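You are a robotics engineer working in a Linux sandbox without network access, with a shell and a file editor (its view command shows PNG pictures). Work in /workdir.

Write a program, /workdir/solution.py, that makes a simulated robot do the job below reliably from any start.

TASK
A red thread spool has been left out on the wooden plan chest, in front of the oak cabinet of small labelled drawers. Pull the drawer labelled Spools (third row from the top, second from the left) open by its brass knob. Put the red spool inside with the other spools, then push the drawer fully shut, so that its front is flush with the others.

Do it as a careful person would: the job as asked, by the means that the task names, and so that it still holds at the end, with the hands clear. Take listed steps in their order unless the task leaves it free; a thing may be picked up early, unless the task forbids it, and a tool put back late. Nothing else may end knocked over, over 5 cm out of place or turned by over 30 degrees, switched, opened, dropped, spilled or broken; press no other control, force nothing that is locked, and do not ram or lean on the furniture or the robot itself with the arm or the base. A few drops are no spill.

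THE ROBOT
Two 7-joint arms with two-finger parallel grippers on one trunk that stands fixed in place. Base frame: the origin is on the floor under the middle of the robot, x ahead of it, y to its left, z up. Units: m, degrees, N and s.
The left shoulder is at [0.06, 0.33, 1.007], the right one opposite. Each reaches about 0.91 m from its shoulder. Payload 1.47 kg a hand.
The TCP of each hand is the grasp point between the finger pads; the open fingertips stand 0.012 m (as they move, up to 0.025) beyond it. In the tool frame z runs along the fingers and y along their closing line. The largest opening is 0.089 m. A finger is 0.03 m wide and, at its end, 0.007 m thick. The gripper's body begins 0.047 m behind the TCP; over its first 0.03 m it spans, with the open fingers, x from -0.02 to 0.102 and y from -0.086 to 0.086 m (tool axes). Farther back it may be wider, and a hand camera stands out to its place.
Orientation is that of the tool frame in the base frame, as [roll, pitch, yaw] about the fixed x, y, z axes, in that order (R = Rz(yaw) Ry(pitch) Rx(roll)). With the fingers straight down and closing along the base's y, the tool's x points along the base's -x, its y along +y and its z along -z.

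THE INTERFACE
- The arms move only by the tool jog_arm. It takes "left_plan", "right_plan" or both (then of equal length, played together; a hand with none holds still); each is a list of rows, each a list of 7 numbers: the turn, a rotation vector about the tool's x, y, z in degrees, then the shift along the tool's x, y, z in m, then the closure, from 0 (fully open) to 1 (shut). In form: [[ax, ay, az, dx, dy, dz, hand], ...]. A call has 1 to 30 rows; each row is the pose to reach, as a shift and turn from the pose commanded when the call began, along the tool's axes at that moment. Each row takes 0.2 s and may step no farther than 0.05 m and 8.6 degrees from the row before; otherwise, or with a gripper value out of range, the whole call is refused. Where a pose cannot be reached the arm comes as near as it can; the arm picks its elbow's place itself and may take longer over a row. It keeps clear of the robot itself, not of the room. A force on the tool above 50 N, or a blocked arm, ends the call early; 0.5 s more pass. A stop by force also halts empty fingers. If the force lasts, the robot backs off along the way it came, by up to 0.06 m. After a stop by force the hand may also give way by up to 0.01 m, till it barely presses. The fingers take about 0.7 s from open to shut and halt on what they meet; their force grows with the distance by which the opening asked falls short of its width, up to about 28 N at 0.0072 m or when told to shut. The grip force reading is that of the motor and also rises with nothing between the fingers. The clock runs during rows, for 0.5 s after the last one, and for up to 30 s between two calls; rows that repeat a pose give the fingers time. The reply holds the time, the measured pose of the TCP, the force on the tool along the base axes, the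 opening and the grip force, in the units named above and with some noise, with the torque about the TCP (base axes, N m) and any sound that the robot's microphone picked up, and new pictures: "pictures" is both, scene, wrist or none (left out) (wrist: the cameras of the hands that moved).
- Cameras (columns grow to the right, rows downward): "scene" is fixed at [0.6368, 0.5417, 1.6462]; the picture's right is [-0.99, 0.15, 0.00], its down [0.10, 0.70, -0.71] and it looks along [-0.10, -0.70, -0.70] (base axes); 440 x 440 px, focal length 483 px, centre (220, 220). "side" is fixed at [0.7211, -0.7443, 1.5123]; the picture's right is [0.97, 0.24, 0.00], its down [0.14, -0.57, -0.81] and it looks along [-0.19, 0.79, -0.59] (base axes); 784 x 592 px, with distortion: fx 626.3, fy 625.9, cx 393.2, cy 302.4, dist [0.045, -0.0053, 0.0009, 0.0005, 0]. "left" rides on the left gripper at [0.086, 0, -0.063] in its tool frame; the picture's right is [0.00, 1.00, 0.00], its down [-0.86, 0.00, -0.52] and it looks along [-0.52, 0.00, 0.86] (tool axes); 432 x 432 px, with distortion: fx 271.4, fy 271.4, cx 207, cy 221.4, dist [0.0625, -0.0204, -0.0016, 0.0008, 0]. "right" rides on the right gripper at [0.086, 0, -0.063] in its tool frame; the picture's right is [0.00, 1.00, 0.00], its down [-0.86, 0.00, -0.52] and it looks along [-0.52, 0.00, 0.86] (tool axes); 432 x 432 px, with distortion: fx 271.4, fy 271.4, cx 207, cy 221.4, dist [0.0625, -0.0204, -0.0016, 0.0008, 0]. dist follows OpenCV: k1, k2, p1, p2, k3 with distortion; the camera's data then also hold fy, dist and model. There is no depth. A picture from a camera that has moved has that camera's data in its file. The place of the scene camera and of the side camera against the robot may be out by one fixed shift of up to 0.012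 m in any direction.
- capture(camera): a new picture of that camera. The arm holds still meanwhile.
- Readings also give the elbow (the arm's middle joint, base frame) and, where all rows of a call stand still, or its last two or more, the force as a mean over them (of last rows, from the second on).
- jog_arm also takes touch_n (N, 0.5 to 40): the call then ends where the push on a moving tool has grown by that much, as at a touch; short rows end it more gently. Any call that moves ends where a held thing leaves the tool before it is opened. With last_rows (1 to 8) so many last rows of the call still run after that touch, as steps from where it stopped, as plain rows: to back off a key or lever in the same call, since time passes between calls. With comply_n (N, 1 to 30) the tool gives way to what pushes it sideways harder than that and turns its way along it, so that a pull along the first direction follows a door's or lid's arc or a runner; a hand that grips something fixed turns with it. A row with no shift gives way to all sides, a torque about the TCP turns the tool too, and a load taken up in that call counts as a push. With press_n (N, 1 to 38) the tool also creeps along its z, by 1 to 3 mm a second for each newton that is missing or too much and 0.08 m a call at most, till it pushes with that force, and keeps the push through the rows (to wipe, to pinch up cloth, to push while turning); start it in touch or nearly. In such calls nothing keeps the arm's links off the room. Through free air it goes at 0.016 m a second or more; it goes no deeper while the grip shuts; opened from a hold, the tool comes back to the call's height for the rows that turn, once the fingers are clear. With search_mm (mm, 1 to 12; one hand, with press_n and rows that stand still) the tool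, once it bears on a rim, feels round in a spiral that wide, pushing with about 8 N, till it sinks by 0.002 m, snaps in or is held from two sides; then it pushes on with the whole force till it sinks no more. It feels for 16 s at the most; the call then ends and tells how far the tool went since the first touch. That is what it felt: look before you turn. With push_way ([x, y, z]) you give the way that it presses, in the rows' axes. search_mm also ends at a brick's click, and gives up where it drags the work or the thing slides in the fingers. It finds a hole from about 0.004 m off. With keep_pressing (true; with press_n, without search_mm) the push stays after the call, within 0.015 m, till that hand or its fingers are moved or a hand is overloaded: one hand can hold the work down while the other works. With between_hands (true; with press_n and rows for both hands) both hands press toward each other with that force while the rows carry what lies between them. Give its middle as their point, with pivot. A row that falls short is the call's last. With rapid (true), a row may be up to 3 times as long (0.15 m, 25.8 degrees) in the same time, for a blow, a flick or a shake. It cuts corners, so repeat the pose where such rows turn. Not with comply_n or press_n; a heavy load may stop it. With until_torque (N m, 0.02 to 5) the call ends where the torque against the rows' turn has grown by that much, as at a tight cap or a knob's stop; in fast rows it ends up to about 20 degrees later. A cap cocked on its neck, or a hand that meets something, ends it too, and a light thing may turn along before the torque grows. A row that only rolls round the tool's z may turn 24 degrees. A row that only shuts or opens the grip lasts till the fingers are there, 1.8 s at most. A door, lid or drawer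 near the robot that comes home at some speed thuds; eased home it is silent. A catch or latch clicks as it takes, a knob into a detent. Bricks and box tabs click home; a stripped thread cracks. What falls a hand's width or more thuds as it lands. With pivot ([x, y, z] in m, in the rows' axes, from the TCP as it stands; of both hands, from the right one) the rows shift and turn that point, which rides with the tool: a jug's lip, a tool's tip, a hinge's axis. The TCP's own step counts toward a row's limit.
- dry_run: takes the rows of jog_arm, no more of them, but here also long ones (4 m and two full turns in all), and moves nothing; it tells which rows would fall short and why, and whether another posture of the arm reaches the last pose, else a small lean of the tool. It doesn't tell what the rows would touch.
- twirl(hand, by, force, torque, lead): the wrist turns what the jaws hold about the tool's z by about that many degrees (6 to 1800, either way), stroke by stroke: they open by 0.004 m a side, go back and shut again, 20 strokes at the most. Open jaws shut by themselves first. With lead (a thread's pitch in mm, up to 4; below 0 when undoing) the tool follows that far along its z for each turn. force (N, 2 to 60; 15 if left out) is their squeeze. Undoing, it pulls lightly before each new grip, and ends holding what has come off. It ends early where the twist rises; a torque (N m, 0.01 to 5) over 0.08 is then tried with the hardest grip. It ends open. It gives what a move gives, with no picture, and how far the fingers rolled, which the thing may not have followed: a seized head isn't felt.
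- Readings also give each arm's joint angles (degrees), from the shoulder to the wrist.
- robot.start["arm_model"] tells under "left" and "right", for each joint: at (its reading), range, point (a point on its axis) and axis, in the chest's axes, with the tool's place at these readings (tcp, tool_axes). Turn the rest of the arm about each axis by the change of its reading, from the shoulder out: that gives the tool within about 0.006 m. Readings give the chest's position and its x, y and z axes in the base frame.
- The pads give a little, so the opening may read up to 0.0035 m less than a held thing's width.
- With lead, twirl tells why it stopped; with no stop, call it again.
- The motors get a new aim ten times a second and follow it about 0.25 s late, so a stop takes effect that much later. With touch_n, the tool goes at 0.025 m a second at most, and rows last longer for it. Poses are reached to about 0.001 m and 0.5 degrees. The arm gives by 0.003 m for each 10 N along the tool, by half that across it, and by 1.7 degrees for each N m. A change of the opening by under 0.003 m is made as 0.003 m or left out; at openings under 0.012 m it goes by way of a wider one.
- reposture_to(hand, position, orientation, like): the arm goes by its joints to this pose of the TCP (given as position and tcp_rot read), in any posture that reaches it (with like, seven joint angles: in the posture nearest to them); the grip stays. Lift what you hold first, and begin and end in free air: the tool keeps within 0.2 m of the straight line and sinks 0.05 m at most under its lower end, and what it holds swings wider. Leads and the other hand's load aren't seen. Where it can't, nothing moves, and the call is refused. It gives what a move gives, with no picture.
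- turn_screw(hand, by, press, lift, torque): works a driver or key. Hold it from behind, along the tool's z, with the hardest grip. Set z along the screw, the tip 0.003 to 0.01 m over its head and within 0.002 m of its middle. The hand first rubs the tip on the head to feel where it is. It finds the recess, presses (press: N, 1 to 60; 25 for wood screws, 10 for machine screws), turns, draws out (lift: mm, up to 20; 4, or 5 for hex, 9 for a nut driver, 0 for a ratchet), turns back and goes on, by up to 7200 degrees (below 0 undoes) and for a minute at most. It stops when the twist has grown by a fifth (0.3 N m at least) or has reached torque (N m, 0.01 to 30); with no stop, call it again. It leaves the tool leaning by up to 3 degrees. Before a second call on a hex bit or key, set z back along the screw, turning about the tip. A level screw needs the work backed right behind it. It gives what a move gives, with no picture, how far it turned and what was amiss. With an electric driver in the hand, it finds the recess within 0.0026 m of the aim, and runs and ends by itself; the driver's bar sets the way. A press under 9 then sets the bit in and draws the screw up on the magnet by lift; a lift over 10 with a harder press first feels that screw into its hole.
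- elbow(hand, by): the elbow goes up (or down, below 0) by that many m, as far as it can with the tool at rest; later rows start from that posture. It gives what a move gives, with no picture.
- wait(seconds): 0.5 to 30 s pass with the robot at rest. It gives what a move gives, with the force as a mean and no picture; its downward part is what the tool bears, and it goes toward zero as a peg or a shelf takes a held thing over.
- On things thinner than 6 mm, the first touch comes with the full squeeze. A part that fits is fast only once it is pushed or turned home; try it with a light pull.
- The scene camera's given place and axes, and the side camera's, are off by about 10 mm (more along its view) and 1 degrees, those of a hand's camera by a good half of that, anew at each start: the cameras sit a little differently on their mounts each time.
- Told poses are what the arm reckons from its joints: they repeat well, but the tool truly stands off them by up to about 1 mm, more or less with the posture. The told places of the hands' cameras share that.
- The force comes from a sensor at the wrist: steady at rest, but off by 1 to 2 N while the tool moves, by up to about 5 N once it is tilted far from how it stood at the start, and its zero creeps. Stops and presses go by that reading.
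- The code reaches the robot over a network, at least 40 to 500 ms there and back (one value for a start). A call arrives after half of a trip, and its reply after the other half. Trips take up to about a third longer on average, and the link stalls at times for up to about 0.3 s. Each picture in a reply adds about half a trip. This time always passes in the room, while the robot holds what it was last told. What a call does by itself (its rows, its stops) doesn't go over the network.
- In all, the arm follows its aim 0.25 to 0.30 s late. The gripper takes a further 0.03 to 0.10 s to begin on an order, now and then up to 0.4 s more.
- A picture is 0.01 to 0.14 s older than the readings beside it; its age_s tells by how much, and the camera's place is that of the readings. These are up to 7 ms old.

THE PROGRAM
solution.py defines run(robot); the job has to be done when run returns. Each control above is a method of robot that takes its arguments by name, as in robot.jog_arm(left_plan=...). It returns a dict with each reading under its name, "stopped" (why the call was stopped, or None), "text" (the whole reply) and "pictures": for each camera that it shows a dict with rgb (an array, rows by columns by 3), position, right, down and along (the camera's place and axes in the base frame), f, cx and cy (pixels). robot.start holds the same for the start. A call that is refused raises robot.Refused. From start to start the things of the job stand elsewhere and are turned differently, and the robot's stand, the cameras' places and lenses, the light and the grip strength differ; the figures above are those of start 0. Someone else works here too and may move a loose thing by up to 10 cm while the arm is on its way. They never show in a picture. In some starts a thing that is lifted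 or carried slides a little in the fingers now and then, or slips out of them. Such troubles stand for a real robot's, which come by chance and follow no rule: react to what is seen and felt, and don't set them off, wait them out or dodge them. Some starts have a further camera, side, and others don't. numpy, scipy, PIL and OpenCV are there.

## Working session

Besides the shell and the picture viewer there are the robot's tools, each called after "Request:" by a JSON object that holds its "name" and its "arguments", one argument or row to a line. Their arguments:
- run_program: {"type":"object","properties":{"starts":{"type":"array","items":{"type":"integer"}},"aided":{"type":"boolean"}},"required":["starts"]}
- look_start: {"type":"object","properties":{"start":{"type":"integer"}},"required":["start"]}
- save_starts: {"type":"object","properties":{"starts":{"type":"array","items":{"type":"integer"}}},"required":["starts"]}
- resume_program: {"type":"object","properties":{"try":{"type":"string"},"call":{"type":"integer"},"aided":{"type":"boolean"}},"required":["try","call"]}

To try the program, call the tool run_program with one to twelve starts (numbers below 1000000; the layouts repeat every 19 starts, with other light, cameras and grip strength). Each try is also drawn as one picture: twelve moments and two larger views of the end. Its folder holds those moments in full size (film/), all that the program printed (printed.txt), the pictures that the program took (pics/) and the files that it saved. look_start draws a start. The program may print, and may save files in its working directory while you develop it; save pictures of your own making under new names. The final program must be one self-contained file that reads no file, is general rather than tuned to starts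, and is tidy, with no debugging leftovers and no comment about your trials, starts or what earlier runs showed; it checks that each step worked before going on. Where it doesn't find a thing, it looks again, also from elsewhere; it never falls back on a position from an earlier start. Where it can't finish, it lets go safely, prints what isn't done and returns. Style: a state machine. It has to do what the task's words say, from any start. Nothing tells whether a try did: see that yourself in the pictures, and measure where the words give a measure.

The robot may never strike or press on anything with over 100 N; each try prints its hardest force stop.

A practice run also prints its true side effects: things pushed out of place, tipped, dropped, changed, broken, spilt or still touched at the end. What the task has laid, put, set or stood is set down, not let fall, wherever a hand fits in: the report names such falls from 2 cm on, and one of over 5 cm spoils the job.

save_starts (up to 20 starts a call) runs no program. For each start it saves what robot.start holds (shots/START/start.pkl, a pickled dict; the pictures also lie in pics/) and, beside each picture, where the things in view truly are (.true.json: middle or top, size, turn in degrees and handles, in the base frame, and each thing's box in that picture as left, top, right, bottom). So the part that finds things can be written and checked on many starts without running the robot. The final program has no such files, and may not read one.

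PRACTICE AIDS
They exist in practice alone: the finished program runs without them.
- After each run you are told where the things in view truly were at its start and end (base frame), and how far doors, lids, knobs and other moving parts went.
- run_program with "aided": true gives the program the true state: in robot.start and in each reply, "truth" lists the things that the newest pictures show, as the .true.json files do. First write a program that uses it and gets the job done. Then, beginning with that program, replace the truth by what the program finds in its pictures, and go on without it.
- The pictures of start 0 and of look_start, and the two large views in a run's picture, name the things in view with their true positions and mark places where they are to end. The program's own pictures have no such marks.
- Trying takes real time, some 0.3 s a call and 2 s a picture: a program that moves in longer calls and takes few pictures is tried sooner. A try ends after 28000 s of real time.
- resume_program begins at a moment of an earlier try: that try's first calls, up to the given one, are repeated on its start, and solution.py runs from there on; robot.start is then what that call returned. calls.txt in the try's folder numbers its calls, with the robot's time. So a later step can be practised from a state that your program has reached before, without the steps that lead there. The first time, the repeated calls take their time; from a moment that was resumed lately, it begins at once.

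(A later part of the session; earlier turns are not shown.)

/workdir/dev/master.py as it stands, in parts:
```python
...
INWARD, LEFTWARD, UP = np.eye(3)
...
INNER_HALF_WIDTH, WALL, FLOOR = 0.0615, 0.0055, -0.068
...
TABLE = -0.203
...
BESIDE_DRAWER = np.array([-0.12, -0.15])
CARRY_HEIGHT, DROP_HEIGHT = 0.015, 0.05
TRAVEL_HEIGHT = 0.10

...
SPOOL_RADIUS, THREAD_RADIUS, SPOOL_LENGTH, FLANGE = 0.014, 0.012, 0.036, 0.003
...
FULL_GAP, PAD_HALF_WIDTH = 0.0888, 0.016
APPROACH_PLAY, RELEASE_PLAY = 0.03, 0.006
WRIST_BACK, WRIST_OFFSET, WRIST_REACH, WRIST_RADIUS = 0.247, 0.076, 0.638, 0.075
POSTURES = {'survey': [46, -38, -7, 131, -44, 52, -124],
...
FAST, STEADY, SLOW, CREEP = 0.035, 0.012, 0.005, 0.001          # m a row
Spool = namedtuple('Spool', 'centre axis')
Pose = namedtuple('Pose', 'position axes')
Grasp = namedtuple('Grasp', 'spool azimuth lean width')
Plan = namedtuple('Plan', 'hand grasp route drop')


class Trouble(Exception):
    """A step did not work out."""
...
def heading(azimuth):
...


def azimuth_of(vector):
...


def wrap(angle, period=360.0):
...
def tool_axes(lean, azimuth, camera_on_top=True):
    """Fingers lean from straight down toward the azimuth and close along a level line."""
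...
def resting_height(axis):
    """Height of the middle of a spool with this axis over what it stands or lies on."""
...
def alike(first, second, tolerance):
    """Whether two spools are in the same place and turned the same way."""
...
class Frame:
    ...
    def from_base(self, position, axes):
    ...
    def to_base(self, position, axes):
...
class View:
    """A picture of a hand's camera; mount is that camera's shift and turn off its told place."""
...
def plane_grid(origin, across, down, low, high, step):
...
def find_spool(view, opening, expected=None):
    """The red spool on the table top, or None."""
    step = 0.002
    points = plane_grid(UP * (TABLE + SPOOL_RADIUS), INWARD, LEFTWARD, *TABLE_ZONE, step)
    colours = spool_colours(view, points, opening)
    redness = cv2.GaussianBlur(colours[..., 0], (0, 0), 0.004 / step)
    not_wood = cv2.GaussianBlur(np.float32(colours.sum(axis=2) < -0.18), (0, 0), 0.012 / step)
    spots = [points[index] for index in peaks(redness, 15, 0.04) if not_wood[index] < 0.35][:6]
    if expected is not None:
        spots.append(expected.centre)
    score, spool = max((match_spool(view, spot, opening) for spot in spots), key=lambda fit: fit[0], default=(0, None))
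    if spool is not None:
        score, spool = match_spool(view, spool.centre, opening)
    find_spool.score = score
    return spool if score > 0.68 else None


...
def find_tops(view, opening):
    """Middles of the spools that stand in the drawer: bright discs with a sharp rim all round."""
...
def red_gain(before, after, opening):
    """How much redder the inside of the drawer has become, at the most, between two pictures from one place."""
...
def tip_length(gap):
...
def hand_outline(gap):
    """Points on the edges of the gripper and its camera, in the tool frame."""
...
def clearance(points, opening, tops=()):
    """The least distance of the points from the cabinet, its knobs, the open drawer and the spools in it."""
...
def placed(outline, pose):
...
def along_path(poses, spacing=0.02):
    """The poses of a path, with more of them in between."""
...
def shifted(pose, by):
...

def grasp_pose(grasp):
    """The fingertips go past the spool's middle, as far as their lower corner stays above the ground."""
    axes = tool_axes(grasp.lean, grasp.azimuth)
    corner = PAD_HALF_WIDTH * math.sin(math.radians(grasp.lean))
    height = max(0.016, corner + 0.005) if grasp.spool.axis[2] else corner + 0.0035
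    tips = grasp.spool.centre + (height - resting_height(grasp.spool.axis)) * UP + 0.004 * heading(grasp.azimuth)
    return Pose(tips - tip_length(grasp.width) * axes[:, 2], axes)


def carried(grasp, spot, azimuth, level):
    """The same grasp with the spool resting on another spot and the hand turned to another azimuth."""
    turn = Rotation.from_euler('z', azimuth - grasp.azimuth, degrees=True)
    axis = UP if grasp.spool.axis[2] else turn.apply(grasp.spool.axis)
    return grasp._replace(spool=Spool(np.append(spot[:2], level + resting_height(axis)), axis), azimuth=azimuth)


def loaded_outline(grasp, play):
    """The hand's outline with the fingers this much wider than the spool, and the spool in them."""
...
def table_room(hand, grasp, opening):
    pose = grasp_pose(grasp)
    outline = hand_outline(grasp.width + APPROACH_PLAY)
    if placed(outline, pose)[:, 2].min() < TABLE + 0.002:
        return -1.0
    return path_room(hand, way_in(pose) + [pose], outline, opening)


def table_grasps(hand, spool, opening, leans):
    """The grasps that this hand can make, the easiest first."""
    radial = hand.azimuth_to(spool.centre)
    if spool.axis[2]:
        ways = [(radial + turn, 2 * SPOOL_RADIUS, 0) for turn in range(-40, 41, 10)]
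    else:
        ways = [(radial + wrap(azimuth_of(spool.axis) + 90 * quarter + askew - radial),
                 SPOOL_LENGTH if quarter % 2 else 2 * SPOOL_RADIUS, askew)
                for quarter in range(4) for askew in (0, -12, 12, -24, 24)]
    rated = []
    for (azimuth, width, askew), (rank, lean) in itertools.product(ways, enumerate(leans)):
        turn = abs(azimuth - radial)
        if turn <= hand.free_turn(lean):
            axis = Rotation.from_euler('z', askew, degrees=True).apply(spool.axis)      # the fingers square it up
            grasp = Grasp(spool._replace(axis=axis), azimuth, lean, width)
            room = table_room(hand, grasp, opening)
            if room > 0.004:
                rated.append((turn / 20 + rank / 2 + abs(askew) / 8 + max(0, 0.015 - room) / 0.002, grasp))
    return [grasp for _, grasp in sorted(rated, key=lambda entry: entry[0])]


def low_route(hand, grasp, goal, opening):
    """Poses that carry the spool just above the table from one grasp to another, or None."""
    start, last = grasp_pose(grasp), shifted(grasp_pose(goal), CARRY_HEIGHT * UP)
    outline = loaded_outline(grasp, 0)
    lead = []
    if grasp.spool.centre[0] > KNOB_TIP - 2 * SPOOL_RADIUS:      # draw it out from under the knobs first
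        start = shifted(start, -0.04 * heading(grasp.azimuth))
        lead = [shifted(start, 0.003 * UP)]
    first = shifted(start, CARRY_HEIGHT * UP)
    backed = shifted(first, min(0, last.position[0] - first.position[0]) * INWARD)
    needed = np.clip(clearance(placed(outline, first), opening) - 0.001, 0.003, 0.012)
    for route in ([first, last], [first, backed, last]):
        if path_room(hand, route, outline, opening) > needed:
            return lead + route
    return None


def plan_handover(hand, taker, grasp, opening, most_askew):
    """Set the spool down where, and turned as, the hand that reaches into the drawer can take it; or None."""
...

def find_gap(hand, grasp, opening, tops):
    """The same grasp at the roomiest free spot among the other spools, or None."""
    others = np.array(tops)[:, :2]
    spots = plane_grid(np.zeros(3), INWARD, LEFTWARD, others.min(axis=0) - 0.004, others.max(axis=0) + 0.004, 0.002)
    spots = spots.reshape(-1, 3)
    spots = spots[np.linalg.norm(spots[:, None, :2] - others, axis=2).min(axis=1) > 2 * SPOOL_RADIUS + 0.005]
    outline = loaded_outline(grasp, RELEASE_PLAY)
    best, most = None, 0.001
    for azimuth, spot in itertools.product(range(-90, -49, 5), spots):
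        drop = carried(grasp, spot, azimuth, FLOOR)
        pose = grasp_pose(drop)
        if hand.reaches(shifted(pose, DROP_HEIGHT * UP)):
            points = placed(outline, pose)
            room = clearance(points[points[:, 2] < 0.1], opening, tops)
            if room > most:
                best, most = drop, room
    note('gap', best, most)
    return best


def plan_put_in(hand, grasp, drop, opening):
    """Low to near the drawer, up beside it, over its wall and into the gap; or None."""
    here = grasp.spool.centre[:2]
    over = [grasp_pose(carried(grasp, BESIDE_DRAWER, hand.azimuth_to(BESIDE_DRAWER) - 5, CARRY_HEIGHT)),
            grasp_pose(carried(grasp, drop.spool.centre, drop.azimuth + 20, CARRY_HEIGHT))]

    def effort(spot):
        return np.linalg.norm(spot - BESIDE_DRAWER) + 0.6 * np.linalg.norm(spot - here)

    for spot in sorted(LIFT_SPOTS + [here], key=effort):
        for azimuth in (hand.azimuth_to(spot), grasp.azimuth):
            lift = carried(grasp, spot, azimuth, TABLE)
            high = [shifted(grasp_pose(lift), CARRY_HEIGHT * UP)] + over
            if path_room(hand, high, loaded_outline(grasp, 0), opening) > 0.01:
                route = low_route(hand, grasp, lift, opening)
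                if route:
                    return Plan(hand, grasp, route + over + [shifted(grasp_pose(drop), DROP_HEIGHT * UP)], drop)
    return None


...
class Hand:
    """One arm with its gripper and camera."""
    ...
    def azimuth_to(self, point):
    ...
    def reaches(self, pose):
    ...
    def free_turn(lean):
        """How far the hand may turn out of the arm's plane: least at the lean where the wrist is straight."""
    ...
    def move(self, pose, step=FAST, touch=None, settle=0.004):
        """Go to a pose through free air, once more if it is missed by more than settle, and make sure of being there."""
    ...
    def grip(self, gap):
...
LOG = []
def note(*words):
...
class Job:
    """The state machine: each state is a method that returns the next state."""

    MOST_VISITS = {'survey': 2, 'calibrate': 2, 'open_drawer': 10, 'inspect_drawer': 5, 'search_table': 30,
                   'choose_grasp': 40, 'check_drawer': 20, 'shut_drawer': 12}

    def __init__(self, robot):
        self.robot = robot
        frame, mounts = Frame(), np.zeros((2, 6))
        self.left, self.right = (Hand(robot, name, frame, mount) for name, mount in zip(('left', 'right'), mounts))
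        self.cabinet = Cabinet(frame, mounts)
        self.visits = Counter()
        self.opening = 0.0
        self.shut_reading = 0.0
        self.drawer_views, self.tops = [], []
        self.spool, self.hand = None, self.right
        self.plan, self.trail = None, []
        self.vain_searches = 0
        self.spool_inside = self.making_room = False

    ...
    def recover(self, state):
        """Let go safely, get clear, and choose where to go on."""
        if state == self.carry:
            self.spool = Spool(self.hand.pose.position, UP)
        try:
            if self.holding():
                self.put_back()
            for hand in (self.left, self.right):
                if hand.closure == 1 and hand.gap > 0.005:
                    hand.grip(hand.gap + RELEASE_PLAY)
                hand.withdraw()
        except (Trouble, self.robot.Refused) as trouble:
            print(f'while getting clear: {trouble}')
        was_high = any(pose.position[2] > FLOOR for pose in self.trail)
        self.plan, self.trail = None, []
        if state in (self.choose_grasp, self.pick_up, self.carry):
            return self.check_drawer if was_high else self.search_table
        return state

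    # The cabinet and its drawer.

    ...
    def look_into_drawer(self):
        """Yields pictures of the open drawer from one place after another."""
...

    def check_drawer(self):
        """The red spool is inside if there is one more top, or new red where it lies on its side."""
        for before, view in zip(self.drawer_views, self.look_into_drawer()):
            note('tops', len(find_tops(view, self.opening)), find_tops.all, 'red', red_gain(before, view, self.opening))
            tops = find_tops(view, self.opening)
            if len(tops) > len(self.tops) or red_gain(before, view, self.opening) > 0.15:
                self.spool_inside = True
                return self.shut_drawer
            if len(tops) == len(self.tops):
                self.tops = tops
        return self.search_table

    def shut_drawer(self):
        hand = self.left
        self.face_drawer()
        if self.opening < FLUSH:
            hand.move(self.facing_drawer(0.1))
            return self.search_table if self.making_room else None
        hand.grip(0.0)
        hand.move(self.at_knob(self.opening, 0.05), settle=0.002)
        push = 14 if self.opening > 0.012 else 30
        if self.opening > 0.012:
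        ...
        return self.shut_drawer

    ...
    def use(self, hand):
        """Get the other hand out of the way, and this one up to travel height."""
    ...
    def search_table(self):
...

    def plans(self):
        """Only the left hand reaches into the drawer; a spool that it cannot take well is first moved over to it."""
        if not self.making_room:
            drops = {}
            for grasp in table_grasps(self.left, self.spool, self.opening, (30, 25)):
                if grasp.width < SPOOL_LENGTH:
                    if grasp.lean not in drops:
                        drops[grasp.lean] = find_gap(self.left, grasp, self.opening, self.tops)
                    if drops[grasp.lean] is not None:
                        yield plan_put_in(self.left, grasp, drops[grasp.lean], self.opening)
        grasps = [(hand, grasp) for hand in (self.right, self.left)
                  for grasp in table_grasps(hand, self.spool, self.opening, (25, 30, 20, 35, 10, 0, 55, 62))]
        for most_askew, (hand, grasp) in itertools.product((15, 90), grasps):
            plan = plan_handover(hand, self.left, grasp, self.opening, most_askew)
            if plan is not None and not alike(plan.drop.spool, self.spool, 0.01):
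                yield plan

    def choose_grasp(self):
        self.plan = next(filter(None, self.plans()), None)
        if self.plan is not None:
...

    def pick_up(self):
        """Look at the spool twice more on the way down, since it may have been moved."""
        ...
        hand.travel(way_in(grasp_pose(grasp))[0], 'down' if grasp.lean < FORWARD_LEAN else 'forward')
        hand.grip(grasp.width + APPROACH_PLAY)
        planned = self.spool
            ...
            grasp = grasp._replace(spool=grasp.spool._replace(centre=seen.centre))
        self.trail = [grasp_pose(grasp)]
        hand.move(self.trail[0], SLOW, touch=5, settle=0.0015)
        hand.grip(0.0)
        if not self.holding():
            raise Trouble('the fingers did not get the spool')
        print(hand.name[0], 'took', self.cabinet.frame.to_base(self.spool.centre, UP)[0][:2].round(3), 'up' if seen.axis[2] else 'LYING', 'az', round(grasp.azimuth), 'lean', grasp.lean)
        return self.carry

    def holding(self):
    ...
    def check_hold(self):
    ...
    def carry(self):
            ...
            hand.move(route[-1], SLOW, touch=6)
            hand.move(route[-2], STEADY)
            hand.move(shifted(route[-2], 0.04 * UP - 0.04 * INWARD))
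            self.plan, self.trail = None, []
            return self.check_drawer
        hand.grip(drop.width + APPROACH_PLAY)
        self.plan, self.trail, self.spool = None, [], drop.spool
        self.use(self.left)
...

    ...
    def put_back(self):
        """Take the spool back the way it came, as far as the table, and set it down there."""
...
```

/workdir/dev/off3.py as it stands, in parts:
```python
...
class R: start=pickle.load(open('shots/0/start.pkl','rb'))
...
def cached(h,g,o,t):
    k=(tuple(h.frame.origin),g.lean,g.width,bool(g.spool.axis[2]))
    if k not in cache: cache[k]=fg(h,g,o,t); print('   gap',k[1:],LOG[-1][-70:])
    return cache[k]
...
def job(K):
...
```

View /workdir/dev/a.png

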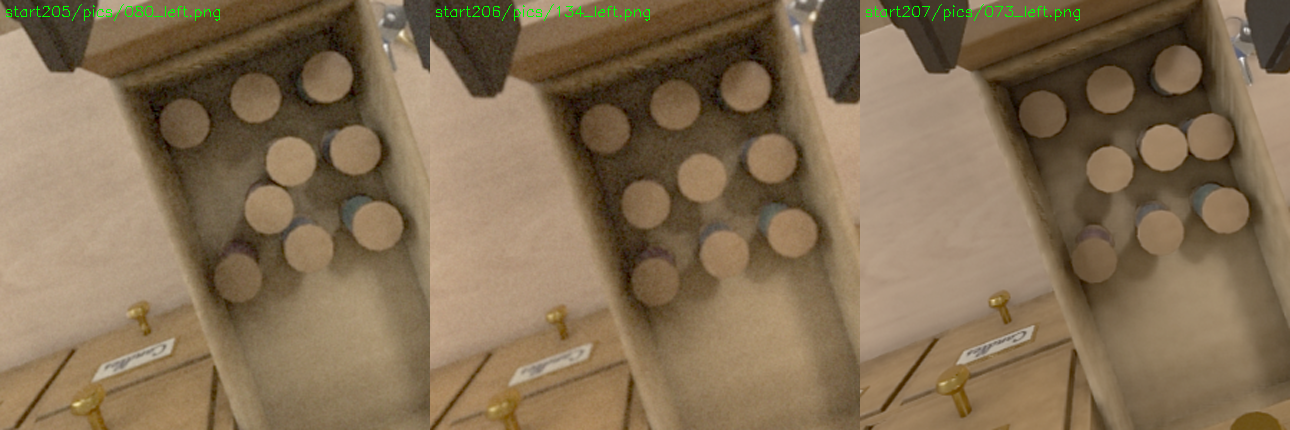

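```bash
cd /workdir; for s in 201 202 203; do echo $s; grep -E "^# (seen|truth.*tilt 90|gap|Grasp|above)" runs/010_start$s/log.txt | awk '/tilt 90/{f=1} f' | sed -E 's/Spool\(centre=array//; s/, axis=array//; s/Grasp\(spool=//; s/\[0.028, 0.027, 0.036\]//; s/([0-9]\.[0-9]{4})[0-9]+/\1/g' | uniq | cut -c1-130; done; python3 - <<'E'
import cv2,glob,numpy as np
fs=[sorted(glob.glob('runs/010_start204/pics/*right.png'))[-1]]+sorted(glob.glob('runs/010_start202/pics/*right.png'))[-5:-3]
ims=[]
for f in fs:
    im=cv2.imread(f)[::-1,::-1]; im=(255*(im/255.)**0.7).astype(np.uint8).copy(); cv2.putText(im,f[9:],(4,16),0,0.5,(0,255,0),1); ims.append(im)
cv2.imwrite('dev/a.png',np.hstack(ims))
E
ls runs/010_start202/pics/*right.png | tr '\n' ' ' | sed 's/runs.010_start202.pics.//g'
```

```text
201
# truth [-0.2137 -0.1682 -0.1886] yaw 76.0 tilt 90 
# seen ([-0.2162, -0.1682, -0.189 ])([-0.9511,  0.309 ,  0.    ])) 0.9443
# gap ([-0.1104, -0.0355, -0.054 ])([-0.0872,  0.9962,  0.    ])), azimuth=-85, lean=30, width=0.028) 0.0033
# ([-0.2162, -0.1682, -0.189 ])([-0.9511,  0.309 ,  0.    ])), azimuth=-18.0000, lean=30, width=0.028) 0.0348
# truth [-0.2137 -0.1682 -0.1886] yaw 76.0 tilt 90 
# seen ([-0.216, -0.168, -0.189])([-0.9659,  0.2588,  0.    ])) 0.9105
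# truth [-0.2137 -0.1682 -0.1886] yaw 76.0 tilt 90 
# seen ([-0.2149, -0.1683, -0.189 ])([-0.9781,  0.2079,  0.    ])) 0.8819
# truth [-0.2157 -0.1682 -0.1726] yaw 72.0 tilt 90 
# truth [-0.1497 -0.1902 -0.1726] yaw 72.0 tilt 90 
# truth [-0.1177 -0.1513  0.0304] yaw 59.0 tilt 90 
# truth [-0.1096 -0.0363  0.0304] yaw 25.0 tilt 90 
# truth [-0.1106 -0.0353 -0.0026] yaw 5.0 tilt 90 
# above -0.0004
# truth [-0.1106 -0.0363 -0.0536] yaw 5.0 tilt 90 
# truth [-0.1126 -0.0363 -0.0536] yaw 5.0 tilt 90 
# truth [ 0.0974 -0.0364 -0.0536] yaw 5.0 tilt 90 
202
# truth [-0.0232 -0.2934 -0.1892] yaw 54.0 tilt 90 
# seen None 0.6431
# truth [-0.0232 -0.2934 -0.1892] yaw 54.0 tilt 90 
# seen ([-0.0246, -0.294 , -0.189 ])([-0.7431,  0.6691,  0.    ])) 0.8915
# ([-0.0246, -0.294 , -0.189 ])([-0.9511,  0.309 ,  0.    ])), azimuth=-18.0000, lean=55, width=0.028) 0.0041
# truth [-0.0232 -0.2934 -0.1892] yaw 54.0 tilt 90 
# seen ([-0.0242, -0.2933, -0.189 ])([-0.7771,  0.6293,  0.    ])) 0.8384
# truth [-0.0232 -0.2934 -0.1892] yaw 54.0 tilt 90 
# seen ([-0.0242, -0.2933, -0.189 ])([-0.7771,  0.6293,  0.    ])) 0.7651
# truth [-0.0582 -0.2834 -0.1872] yaw 72.0 tilt 90 
# truth [-0.0582 -0.2834 -0.1752] yaw 72.0 tilt 90 
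# truth [-0.1463 -0.2235 -0.1752] yaw 105.0 tilt 90 
# above 0.0011
# truth [-0.1453 -0.2245 -0.1892] yaw 106.0 tilt 90 
# seen ([-0.1454, -0.2231, -0.189 ])([0.9511, 0.309 , 0.    ])) 0.8931
# gap ([-0.1112, -0.0355, -0.054 ])([ 0.0872, -0.9962,  0.    ])), azimuth=-85, lean=25, width=0.028) 0.0033
# ([-0.1454, -0.2231, -0.189 ])([0.9945, 0.1045, 0.    ])), azimuth=5.9999, lean=25, width=0.028) 0.0449
# truth [-0.1453 -0.2245 -0.1892] yaw 106.0 tilt 90 
# seen ([-0.1447, -0.2236, -0.189 ])([0.9511, 0.309 , 0.    ])) 0.8958
# truth [-0.1453 -0.2245 -0.1892] yaw 106.0 tilt 90 
# seen ([-0.1448, -0.2239, -0.189 ])([0.9511, 0.309 , 0.    ])) 0.8622
# truth [-0.1483 -0.2226 -0.1742] yaw 97.0 tilt 90 
# truth [-0.1523 -0.1906 -0.1742] yaw 97.0 tilt 90 
# truth [-0.1224 -0.1495  0.0288] yaw 54.0 tilt 90 
# truth [-0.1105 -0.0325 -0.0032] yaw 6.0 tilt 90 
# above 0.0001
# truth [-0.1105 -0.0325 -0.0542] yaw 5.0 tilt 90 
# truth [ 0.0945 -0.0323 -0.0542] yaw 5.0 tilt 90 
203
# truth [-0.1594 -0.0943 -0.188 ] yaw 24.0 tilt 90 
# seen ([-0.1594, -0.0926, -0.189 ])([-0.309 ,  0.9511,  0.    ])) 0.9366
# ([-0.1594, -0.0926, -0.189 ])([-0.309 ,  0.9511,  0.    ])), azimuth=17.9999, lean=62, width=0.036) 0.0141
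# truth [-0.1594 -0.0943 -0.188 ] yaw 24.0 tilt 90 
# seen ([-0.1566, -0.0923, -0.189 ])([-0.4067,  0.9135,  0.    ])) 0.9190
# truth [-0.1594 -0.0943 -0.188 ] yaw 24.0 tilt 90 
# seen ([-0.1578, -0.0927, -0.189 ])([-0.4067,  0.9135,  0.    ])) 0.8629
# truth [-0.1605 -0.0923 -0.172 ] yaw 17.0 tilt 90 
# truth [-0.1513 -0.2263 -0.173 ] yaw 39.0 tilt 90 
# above 0.0003
# truth [-0.1503 -0.2253 -0.188 ] yaw 39.0 tilt 90 
# seen ([-0.1507, -0.2241, -0.189 ])([-0.5878,  0.809 ,  0.    ])) 0.9503
# gap ([-0.1116, -0.0375, -0.054 ])([-0.0872,  0.9962,  0.    ])), azimuth=-85, lean=30, width=0.028) 0.0032
# ([-0.1507, -0.2241, -0.189 ])([-0.866,  0.5  ,  0.   ])), azimuth=-30.0000, lean=30, width=0.028) 0.0175
# truth [-0.1503 -0.2253 -0.188 ] yaw 39.0 tilt 90 
# seen ([-0.15 , -0.224, -0.189])([-0.5878,  0.809 ,  0.    ])) 0.8302
# truth [-0.1503 -0.2253 -0.188 ] yaw 39.0 tilt 90 
# seen ([-0.1503, -0.2244, -0.189 ])([-0.6293,  0.7771,  0.    ])) 0.7676
# truth [-0.1473 -0.2273 -0.173 ] yaw 60.0 tilt 90 
# truth [-0.1463 -0.2123 -0.173 ] yaw 61.0 tilt 90 
# truth [-0.1164 -0.1533  0.031 ] yaw 57.0 tilt 90 
# truth [-0.1085 -0.0413  0.03  ] yaw 25.0 tilt 90 
# truth [-0.1115 -0.0423 -0.003 ] yaw 5.0 tilt 90 
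# above 0.0003
# truth [-0.1095 -0.0423 -0.053 ] yaw 5.0 tilt 90 
# truth [ 0.0965 -0.042  -0.053 ] yaw 5.0 tilt 90 
000_right.png 003_right.png 045_right.png 050_right.png 052_right.png 057_right.png 060_right.png 105_right.png 111_right.png 113_right.png 118_right.png 120_right.png 122_right.png 
```

View /workdir/dev/a.png

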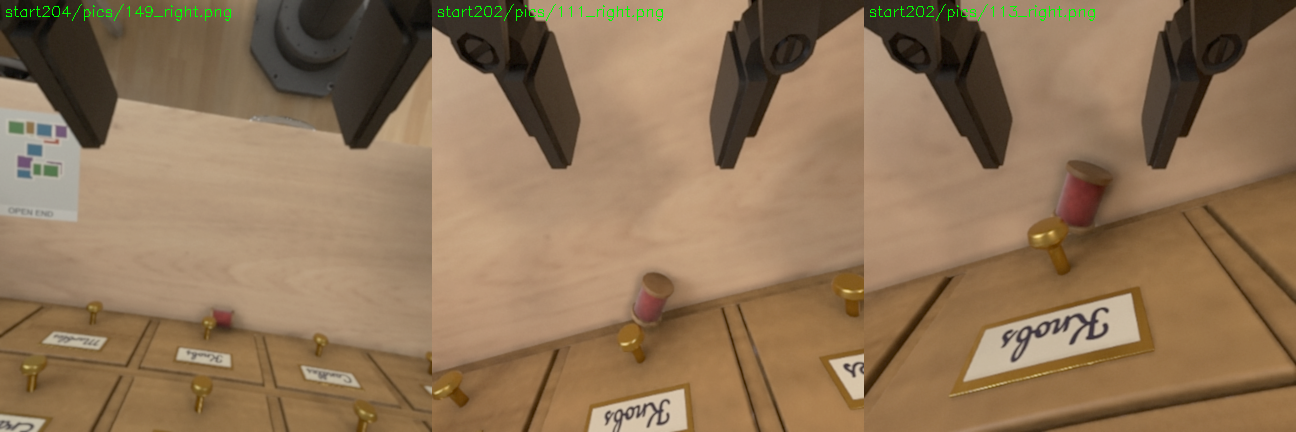

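```bash
cd /workdir; python3 - <<'E'
s=open('dev/master.py').read()
def rep(a,b,n=1):
    global s
    assert s.count(a)==n,(a,s.count(a))
    s=s.replace(a,b)
def between(a,b,new):
    global s
    i=s.index(a); j=s.index(b,i)
    s=s[:i]+new+s[j:]
rep("APPROACH_PLAY, RELEASE_PLAY = 0.03, 0.006\n","RELEASE_PLAY = 0.006\n")
rep("""Grasp = namedtuple('Grasp', 'spool azimuth lean width')
Plan = namedtuple('Plan', 'hand grasp route drop')
""","""Fit = namedtuple('Fit', 'depth play')           # fingertips past the spool's middle; opening beyond its width
Grasp = namedtuple('Grasp', 'spool azimuth lean width fit')
Plan = namedtuple('Plan', 'hand grasp route drop')

EASY_FIT = Fit(0.004, 0.03)
TIGHT_FITS = [Fit(0.004, 0.012), Fit(-0.002, 0.03), Fit(-0.002, 0.012), Fit(-0.007, 0.03), Fit(-0.007, 0.012)]
""")
rep("""    return spool if score > 0.68 else None
""","""    if spool is None:
        return None
    return spool if score > (0.6 if expected is not None and alike(spool, expected, 0.005) else 0.68) else None
""")
between('''def grasp_pose(grasp):''','def carried(','''def grasp_pose(grasp):
    """The fingers reach down as far as their lower corner stays above the ground."""
    axes = tool_axes(grasp.lean, grasp.azimuth)
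    corner = PAD_HALF_WIDTH * math.sin(math.radians(grasp.lean))
    height = max(0.016, corner + 0.005) if grasp.spool.axis[2] else corner + 0.0035
    tips = (grasp.spool.centre + (height - resting_height(grasp.spool.axis)) * UP
            + grasp.fit.depth * heading(grasp.azimuth))
    return Pose(tips - tip_length(grasp.width) * axes[:, 2], axes)


''')
rep("outline = hand_outline(grasp.width + APPROACH_PLAY)","outline = hand_outline(grasp.width + grasp.fit.play)")
between('def table_grasps(','def low_route(','''def table_grasps(hand, spool, opening, leans, fits, most_askew):
    """The grasps that this hand can make, the easiest first. The fingers square up a spool that lies askew."""
    radial = hand.azimuth_to(spool.centre)
    if spool.axis[2]:
        ways = [(turn, 2 * SPOOL_RADIUS, 0) for turn in range(-40, 41, 10)]
    else:
        ways = [(wrap(azimuth_of(spool.axis) + 90 * quarter + askew - radial),
                 SPOOL_LENGTH if quarter % 2 else 2 * SPOOL_RADIUS, askew)
                for quarter in range(4) for askew in range(-most_askew, most_askew + 1, 12)]
    rated = []
    for (turn, width, askew), (rank, lean), fit in itertools.product(ways, enumerate(leans), fits):
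        if abs(turn) <= hand.free_turn(lean) and not (spool.axis[2] and fit.depth < -0.003):
            squared = spool._replace(axis=Rotation.from_euler('z', askew, degrees=True).apply(spool.axis))
            grasp = Grasp(squared, radial + turn, lean, width, fit)
            room = table_room(hand, grasp, opening)
            if room > 0.0035:
                effort = abs(turn) / 20 + rank / 2 + abs(askew) / 8 + fits.index(fit) / 2
                rated.append((effort + max(0, 0.015 - room) / 0.002, grasp))
    return [grasp for _, grasp in sorted(rated, key=lambda entry: entry[0])]


''')
between('def find_gap(','def plan_put_in(','''def roomiest_in_drawer(hand, grasps, outline, opening, tops):
    """Of these grasps inside the drawer, the one that leaves most room around the outline; or None."""
    best, most = None, 0.001
    for grasp in grasps:
        pose = grasp_pose(grasp)
        if hand.reaches(shifted(pose, DROP_HEIGHT * UP)):
            points = placed(outline, pose)
            room = clearance(points[points[:, 2] < 0.1], opening, tops)
            if room > most:
                best, most = grasp, room
    note('gap', best, most)
    return best


def find_gap(hand, grasp, opening, tops):
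    """The same grasp at the roomiest free spot among the other spools, or None."""
    others = np.array(tops)[:, :2]
    limits = others.min(axis=0) - 0.004, others.max(axis=0) + 0.004
    spots = plane_grid(np.zeros(3), INWARD, LEFTWARD, *limits, 0.002).reshape(-1, 3)
    spots = spots[np.linalg.norm(spots[:, None, :2] - others, axis=2).min(axis=1) > 2 * SPOOL_RADIUS + 0.005]
    drops = [carried(grasp, spot, azimuth, FLOOR) for azimuth in DRAWER_AZIMUTHS for spot in spots]
    return roomiest_in_drawer(hand, drops, loaded_outline(grasp, RELEASE_PLAY), opening, tops)


def over_walls(grasp):
    """The pose over a grasp inside the drawer at which the spool clears the walls."""
    return grasp_pose(carried(grasp, grasp.spool.centre, grasp.azimuth + 20, CARRY_HEIGHT))


def plan_reseat(hand, top, opening, others):
    """Take the spool that stands in the drawer with this top, and set it down in the gap; or None."""
    spool, width = Spool(top - UP * SPOOL_LENGTH / 2, UP), 2 * SPOOL_RADIUS
    grasps = [Grasp(spool, azimuth, 30, width, EASY_FIT._replace(play=RELEASE_PLAY)) for azimuth in DRAWER_AZIMUTHS]
    grasp = roomiest_in_drawer(hand, grasps, hand_outline(width + RELEASE_PLAY), opening, others)
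    drop = grasp and find_gap(hand, grasp, opening, others)
    return drop and Plan(hand, grasp, [shifted(grasp_pose(end), DROP_HEIGHT * UP) for end in (grasp, drop)], drop)


''')
rep("""    over = [grasp_pose(carried(grasp, BESIDE_DRAWER, hand.azimuth_to(BESIDE_DRAWER) - 5, CARRY_HEIGHT)),
            grasp_pose(carried(grasp, drop.spool.centre, drop.azimuth + 20, CARRY_HEIGHT))]
""","""    beside = carried(grasp, BESIDE_DRAWER, hand.azimuth_to(BESIDE_DRAWER) - 5, CARRY_HEIGHT)
    over = [grasp_pose(beside), over_walls(drop)]
""")
rep("CARRY_HEIGHT, DROP_HEIGHT = 0.015, 0.05\n","DRAWER_AZIMUTHS = range(-90, -49, 5)\nCARRY_HEIGHT, DROP_HEIGHT = 0.015, 0.047\n")
between('    def plans(self):','    def choose_grasp','''    def plans(self):
        """Only the left hand reaches into the drawer; a spool that it cannot take well is first moved over to it."""
        if not self.making_room:
            drops = {}
            for grasp in table_grasps(self.left, self.spool, self.opening, (30, 25), [EASY_FIT], 12):
                if grasp.width < SPOOL_LENGTH:
                    if grasp.lean not in drops:
                        drops[grasp.lean] = find_gap(self.left, grasp, self.opening, self.tops)
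                    if drops[grasp.lean] is not None:
                        yield plan_put_in(self.left, grasp, drops[grasp.lean], self.opening)
        for leans, fits in (((25, 30, 20, 35, 10, 0, 55, 62), [EASY_FIT]), ((55, 62, 30), TIGHT_FITS)):
            grasps = [(hand, grasp) for hand in (self.right, self.left)
                      for grasp in table_grasps(hand, self.spool, self.opening, leans, fits, 24)]
            for most_askew, (hand, grasp) in itertools.product((12, 90), grasps):
                plan = plan_handover(hand, self.left, grasp, self.opening, most_askew)
                if plan is not None and not alike(plan.drop.spool, self.spool, 0.01):
                    yield plan

''')
rep("hand.grip(grasp.width + APPROACH_PLAY)","hand.grip(grasp.width + EASY_FIT.play)")
rep('''        self.trail = [grasp_pose(grasp)]
        hand.move(self.trail[0], SLOW, touch=5, settle=0.0015)
        hand.grip(0.0)
        if not self.holding():
            raise Trouble('the fingers did not get the spool')
        print(hand.name[0], 'took', self.cabinet.frame.to_base(self.spool.centre, UP)[0][:2].round(3), 'up' if seen.axis[2] else 'LYING', 'az', round(grasp.azimuth), 'lean', grasp.lean)
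        return self.carry
''','''        return self.take(grasp, -0.045 * grasp_pose(grasp).axes[:, 2])

    def take_again(self):
        """The spool has fallen into the drawer: take it, so as to set it down in its place."""
        self.hand.move(shifted(over_walls(self.plan.grasp), 0.02 * UP))
        return self.take(self.plan.grasp, DROP_HEIGHT * UP)

    def take(self, grasp, stand_off):
        hand, pose = self.hand, grasp_pose(grasp)
        hand.grip(grasp.width + grasp.fit.play)
        if grasp.fit != EASY_FIT:
            hand.move(shifted(pose, stand_off), STEADY, settle=0.001)
        self.trail = [pose]
        hand.move(pose, SLOW if grasp.fit == EASY_FIT else 2 * CREEP, touch=5, settle=0.0015)
        hand.grip(0.0)
        if not self.holding():
            raise Trouble('the fingers did not get the spool')
        print(hand.name[0], 'took', grasp.spool.centre.round(3), 'up' if grasp.spool.axis[2] else 'LYING', 'az', round(grasp.azimuth), 'lean', grasp.lean, tuple(grasp.fit))  # DBG
        return self.carry
''')
rep('''            hand.move(route[-2], STEADY)
            hand.move(shifted(route[-2], 0.04 * UP - 0.04 * INWARD))
            self.plan, self.trail = None, []
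            return self.check_drawer
        hand.grip(drop.width + APPROACH_PLAY)
''','''            hand.move(over_walls(drop), STEADY)
            hand.move(shifted(over_walls(drop), 0.04 * UP - 0.04 * INWARD))
            self.plan, self.trail, self.lost_at = None, [], None
            return self.check_drawer
        hand.grip(drop.width + drop.fit.play)
''')
rep('''        if state == self.carry:
            self.spool = Spool(self.hand.pose.position, UP)
        try:
            if self.holding():
                self.put_back()
''','''        if state == self.carry:
            self.spool = Spool(self.hand.pose.position, UP)
            self.lost_at = self.plan.drop.spool.centre
        try:
            if self.holding():
                self.put_back()
''')
rep("if state in (self.choose_grasp, self.pick_up, self.carry):\n            return self.check_drawer if was_high else self.search_table",
    "if state in (self.choose_grasp, self.pick_up, self.carry):\n            return self.check_drawer if was_high else self.search_table\n        if state == self.take_again:\n            self.lost_at = None\n            return self.check_drawer")
between('    def check_drawer(self):','    def shut_drawer','''    def check_drawer(self):
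        """The red spool is inside if there is one more top, or new red where it lies on its side."""
        self.spool_inside = False
        for before, view in zip(self.drawer_views, self.look_into_drawer()):
            note('tops', len(find_tops(view, self.opening)), find_tops.all, 'red', red_gain(before, view, self.opening))
            tops = find_tops(view, self.opening)
            if len(tops) > len(self.tops) and self.lost_at is not None:
                tops.sort(key=lambda top: np.linalg.norm(top - self.lost_at))
                self.plan = plan_reseat(self.left, tops[0], self.opening, tops[1:])
            if len(tops) > len(self.tops) or red_gain(before, view, self.opening) > 0.3:
                self.spool_inside = True
                return self.take_again if self.plan else self.shut_drawer
            if len(tops) == len(self.tops):
                self.tops = tops
        return self.search_table

''')
rep("        self.plan, self.trail = None, []\n        self.vain_searches = 0\n","        self.plan, self.trail, self.lost_at = None, [], None\n        self.vain_searches = 0\n")
rep("'choose_grasp': 40, 'check_drawer': 20,","'choose_grasp': 40, 'take_again': 4, 'check_drawer': 20,")
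open('dev/master.py','w').write(s)
E
cp dev/master.py solution.py; grep -n APPROACH_PLAY solution.py
cat > dev/off6.py <<'E'
from off5 import *
import multiprocessing as mp
def one(a):
    K,x,y,ang=a
    j=job(K); j.spool=Spool(np.array([x,y,TABLE+(0.018 if ang is None else 0.014)]),UP if ang is None else heading(ang))
    t=time.time(); p=next(filter(None,j.plans()),None); room=''
    if p is None:
        j.opening=0; j.making_room=True; p=next(filter(None,j.plans()),None); room='SHUT '
    d='NONE' if p is None else f"{room}{p.hand.name[0]}{'IN' if p.drop.spool.centre[2]>FLOOR else 'ho'} l{p.grasp.lean} t{p.grasp.azimuth-p.hand.azimuth_to(p.grasp.spool.centre):.0f} w{p.grasp.width*1000:.0f} {tuple(p.grasp.fit)}"
    return a,d,time.time()-t
if __name__=='__main__':
    rng=np.random.default_rng(int(sys.argv[1])); Ks=[(0.854,0.123),(0.854,0.173),(0.804,0.073),(0.804,0.123),(0.804,0.173)]
    A=[((0.804,0.073),-0.0312,-0.2706,18),((0.804,0.073),-0.015,-0.29,96)]
    for i in range(int(sys.argv[2])):
        ang=None if rng.random()<0.15 else (rng.uniform(0,180) if rng.random()<0.6 else rng.normal(90,8))
        ext=0.014 if ang is None else 0.018*abs(math.cos(math.radians(ang)))+0.014*abs(math.sin(math.radians(ang)))
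        x=0.001-ext-(rng.exponential(0.012) if sys.argv[3]=='near' else rng.uniform(0.03,0.26))
        A.append((Ks[i%5],round(x,3),round(rng.uniform(-0.5,0.12),3),None if ang is None else round(ang)))
    with mp.Pool(2) as P: R=P.map(one,A)
    print(R[0][1],'|',R[1][1]); print(Counter((d.split(' t')[0]) for _,d,_ in R), 'max time',max(t for *_,t in R))
    print([a[1:] for a,d,_ in R if d=='NONE'])
E
sed -i "s/print('   gap',k\[1:\],LOG\[-1\]\[-70:\])/pass/" dev/off3.py
OMP_NUM_THREADS=1 OPENBLAS_NUM_THREADS=1 python3 dev/off6.py 0 100 near; OMP_NUM_THREADS=1 OPENBLAS_NUM_THREADS=1 python3 dev/off6.py 1 100 far
```

```text
rho l55 t-16 w28 (0.004, 0.03) | rho l55 t-27 w36 (-0.007, 0.03)
Counter({'rho l62': 37, 'rho l55': 24, 'SHUT lho l62': 17, 'SHUT lho l55': 12, 'SHUT rho l62': 4, 'SHUT rho l55': 3, 'rho l30': 2, 'rho l25': 2, 'lho l62': 1}) max time 7.400412321090698
[]
rho l55 t-16 w28 (0.004, 0.03) | rho l55 t-27 w36 (-0.007, 0.03)
Counter({'rho l25': 45, 'rho l55': 13, 'lIN l30': 7, 'rho l62': 6, 'SHUT lho l25': 5, 'SHUT rho l30': 5, 'SHUT rho l55': 4, 'SHUT rho l25': 4, 'lIN l25': 3, 'rho l30': 2, 'rho l35': 2, 'SHUT lho l35': 1, 'lho l62': 1, 'lho l55': 1, 'SHUT rho l62': 1, 'SHUT lho l55': 1, 'SHUT rho l35': 1}) max time 55.314253091812134
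[]
```

```bash
cd /workdir; python3 - <<'E'
s=open('dev/master.py').read()
def rep(a,b,n=1):
    global s
    assert s.count(a)==n,(a,s.count(a))
    s=s.replace(a,b)
rep("TIGHT_FITS = [Fit(0.004, 0.012), Fit(-0.002, 0.03), Fit(-0.002, 0.012), Fit(-0.007, 0.03), Fit(-0.007, 0.012)]",
    "ALL_FITS = [Fit(depth, play) for depth in (EASY_FIT.depth, -0.002, -0.007) for play in (EASY_FIT.play, 0.012)]")
rep('''    """The grasps that this hand can make, the easiest first. The fingers square up a spool that lies askew."""
''','''    """The grasps that this hand can make, the easiest first. The fingers square up a spool that lies askew."""
    least_room = 0.007 if fits == [EASY_FIT] else 0.003
''')
rep("if room > 0.0035:","if room > least_room:")
rep("return [grasp for _, grasp in sorted(rated, key=lambda entry: entry[0])]","return [grasp for _, grasp in sorted(rated, key=lambda entry: entry[0])[:10]]")
rep("((55, 62, 30), TIGHT_FITS)","((55, 62, 30), ALL_FITS)")
open('dev/master.py','w').write(s)
E
cp dev/master.py solution.py; export OMP_NUM_THREADS=1 OPENBLAS_NUM_THREADS=1; python3 dev/off6.py 0 100 near; python3 dev/off6.py 1 100 far; python3 dev/off5.py | awk '/^\(/{printf "\n"} {printf "%s;",$0}' | tr -s ' ' | cut -c1-620
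```

```text
rho l55 t8 w28 (-0.002, 0.012) | rho l62 t-3 w36 (-0.007, 0.03)
Counter({'rho l62': 39, 'rho l55': 23, 'SHUT lho l62': 15, 'SHUT lho l55': 13, 'SHUT rho l62': 4, 'SHUT rho l55': 3, 'rho l30': 2, 'rho l25': 2, 'lho l62': 1}) max time 5.7056074142456055
[]
rho l55 t8 w28 (-0.002, 0.012) | rho l62 t-3 w36 (-0.007, 0.03)
Counter({'rho l25': 44, 'rho l55': 12, 'lIN l30': 7, 'rho l62': 6, 'SHUT lho l25': 5, 'SHUT rho l30': 5, 'SHUT rho l55': 4, 'SHUT rho l25': 4, 'lIN l25': 3, 'rho l35': 3, 'lho l62': 2, 'rho l30': 2, 'SHUT lho l35': 1, 'lho l55': 1, 'SHUT rho l62': 1, 'SHUT lho l55': 1, 'SHUT rho l35': 1}) max time 17.57069230079651
[]

(0.854, 0.123); (-0.15, -0.225) lIN l30 t0 w28 via[-0.157 -0.206] 0.8s; (-0.143, -0.218) lIN l30 t10 w28 via[-0.157 -0.187] 0.2s; (-0.085, -0.323) rho l35 t0 w28 0.6s; (-0.166, -0.323) rho l25 t0 w28 0.8s; (-0.04, -0.31) rho l55 t0 w28 0.5s; (-0.02, -0.4) rho l62 t0 w28 0.5s; (-0.03, -0.24) rho l55 t-10 w28 0.4s; (-0.26, -0.35) lIN l30 t0 w28 via[-0.157 -0.206] 0.2s; (-0.12, -0.15) lIN l30 t40 w28 via[-0.128 -0.152] 0.2s; (-0.12, -0.1) rho l55 t0 w28 0.9s; (-0.12, -0.05) NONE; (-0.12, 0.14) NONE;
(0.854, 0.173); (-0.15, -0.225) lIN l30 t0 w28 via[-0.157 -0.206] 0.9s; (-0.143, -0.218) lIN l30 t0 w28 via[-0.15 -0.214] 0.2s; (-0.085, -0.323) rho l35 t0 w28 0.6s; (-0.166, -0.323) lIN l30 t0 w28 via[-0.157 -0.206] 0.2s; (-0.04, -0.31) rho l55 t0 w28 0.5s; (-0.02, -0.4) rho l62 t-10 w28 0.5s; (-0.03, -0.24) rho l55 t-10 w28 0.4s; (-0.26, -0.35) lIN l30 t0 w28 via[-0.157 -0.206] 0.2s; (-0.12, -0.15) lIN l30 t40 w28 via[-0.128 -0.152] 0.2s; (-0.12, -0.1) rho l55 t0 w28 1.0s; (-0.12, -0.05) NONE; (-0.12, 0.14) NONE;
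(0.804, 0.073); (-0.15, -0.225) lIN l30 t10 w28 via[-0.157 -0.206] 1.0s; (-0.143, -0.218) lIN l30 t20 w28 via[-0.157 -0.188] 0.2s; (-0.085, -0.323) rho l35 t0 w28 0.6s; (-0.166, -0.323) rho l25 t0 w28 0.7s; (-0.04, -0.31) rho l55 t0 w28 0.6s; (-0.02, -0.4) rho l62 t0 w28 0.6s; (-0.03, -0.24) rho l55 t0 w28 0.6s; (-0.26, -0.35) lIN l30 t0 w28 via[-0.186 -0.225] 0.3s; (-0.12, -0.15) rho l25 t0 w28 1.1s; (-0.12, -0.1) rho l55 t0 w28 1.1s; (-0.12, -0.05) NONE; (-0.12, 0.14) NONE;
(0.804, 0.173); (-0.15, -0.225) lIN l30 t0 w28 via[-0.157 -0.206] 1.0s; (-0.143, -0.218) lIN l30 t0 w28 via[-0.15 -0.214] 0.2s; (-0.085, -0.323) lIN l30 t0 w28 via[-0.157 -0.206] 0.1s; (-0.166, -0.323) lIN l30 t0 w28 via[-0.157 -0.206] 0.2s; (-0.04, -0.31) rho l55 t0 w28 0.6s; (-0.02, -0.4) rho l62 t-10 w28 0.5s; (-0.03, -0.24) rho l55 t-10 w28 0.6s; (-0.26, -0.35) lIN l30 t0 w28 via[-0.157 -0.206] 0.2s; (-0.12, -0.15) lIN l30 t40 w28 via[-0.128 -0.152] 0.1s; (-0.12, -0.1) rho l55 t0 w28 1.0s; (-0.12, -0.05) NONE; (-0.12, 0.14) NONE;
```

```bash
cd /workdir; cat > dev/inj_set.py <<'E'


# ---- practice harness: stages awkward places and drops
import os, re
def run(robot):
    np.set_printoptions(precision=4, suppress=True, linewidth=200, legacy='1.25')
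    n = int((re.findall(r'start(\d+)', os.getcwd()) or [0])[-1])
    k = n % 10
    drops = {5: (-2, 0.9, 5), 6: (-2, 1.0, 6), 7: (-1, 0.6, -6), 8: (-3, 0.5, 12), 9: (-2, 0.65, 5)}
    done = []
    class J(Job):
        def fetch(self, hand, leans, fits, width, aim):
            for _ in range(4):
                self.search_table()
                grasp = [g for g in table_grasps(hand, self.spool, 0, leans, fits, 24) if g.width == width][0]
                self.plan = Plan(hand, grasp, [], grasp); self.use(hand)
                if self.pick_up() == self.carry:
                    return grasp._replace(spool=grasp.spool._replace(centre=self.spool.centre))
        def relocate(self, hand, spot, azimuth=None, leans=(25, 30, 35), fits=[EASY_FIT], width=0.028, lay=False):
            grasp = self.fetch(hand, leans, fits, width, spot)
            azimuth = hand.azimuth_to(np.array(spot)) if azimuth is None else azimuth
            drop = carried(grasp, np.array(spot), azimuth, TABLE)
            route = [shifted(grasp_pose(g), 0.008 * UP) for g in (grasp, drop)]
            if spot[0] > -0.05:
                route = [route[0], shifted(route[1], -0.05 * INWARD), shifted(route[1], -0.005 * UP)]
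            self.plan = Plan(hand, grasp, route, drop)
            if not lay:
                return Job.carry(self)
            hand.move(route[0], STEADY); hand.move(Pose(route[1].position - 0.012 * UP * 0 + 0.006 * UP, tool_axes(-25, azimuth)), STEADY)
            hand.grip(0.05); hand.move(Pose(hand.pose.position + 0.06 * UP, tool_axes(0, azimuth)))
            hand.move(Pose(hand.pose.position + 0.08 * UP - 0.05 * INWARD, tool_axes(20, 0)))
            self.plan, self.trail, self.spool = None, [], drop.spool
        def calibrate(self):
            following = Job.calibrate(self)
            R, L = self.right, self.left
            if k in (0, 1):
                self.relocate(R, (-0.15, -0.2))
                self.relocate(L, [(-0.12, -0.03), (-0.11, 0.07)][k])
            if k in (2, 3):
                self.relocate(R, (-0.17, -0.25), 85, lay=True)
                self.relocate([R, L][k - 2], [(-0.014, -0.31), (-0.014, -0.02)][k - 2], 0, (62,), [Fit(-0.007, 0.012)], 0.036)
            print('staged'); self.spool = None; self.hand = R
            return following
        def inspect_drawer(self):
            following = Job.inspect_drawer(self)
            if k == 4 and not done:
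                done.append(1); self.tops = [t + 0.02 * INWARD for t in self.tops]
            return following
        def carry(self):
            hand, _, route, drop = self.plan
            if done or k not in drops or drop.spool.centre[2] < FLOOR:
                return Job.carry(self)
            done.append(1); leg, share, tilt = drops[k]
            for pose in route[:leg]:
                self.trail.append(pose); hand.move(pose, STEADY)
            self.trail.append(route[leg])
            path = list(along_path([route[leg - 1], route[leg]], 0.002))
            p = path[int(share * (len(path) - 1))]
            hand.move(Pose(p.position, p.axes @ Rotation.from_euler('y', tilt, degrees=True).as_matrix()), STEADY)
            hand.grip(0.034); hand.grip(0.0)
            self.check_hold()
            return Job.carry(self)
    def spy(self):
        reply = self.robot.capture(camera=self.name)
        for t in reply.get('truth') or []:
            if 'thread' in str(t.get('name', '')):
                note('truth', self.frame.from_base(np.array(t['centre']), np.eye(3)).position, 'yaw', t.get('yaw'), 'tilt', t.get('tilt'))
        return View(reply['pictures'][self.name], self.mount, self.frame)
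    Hand.look = spy
    try:
        J(robot).run()
    finally:
        open('log.txt', 'w').write('\n'.join(LOG))
E
cat dev/master.py dev/inj_set.py > solution.py; python3 -c "import solution"
```

```text
(no output)
```

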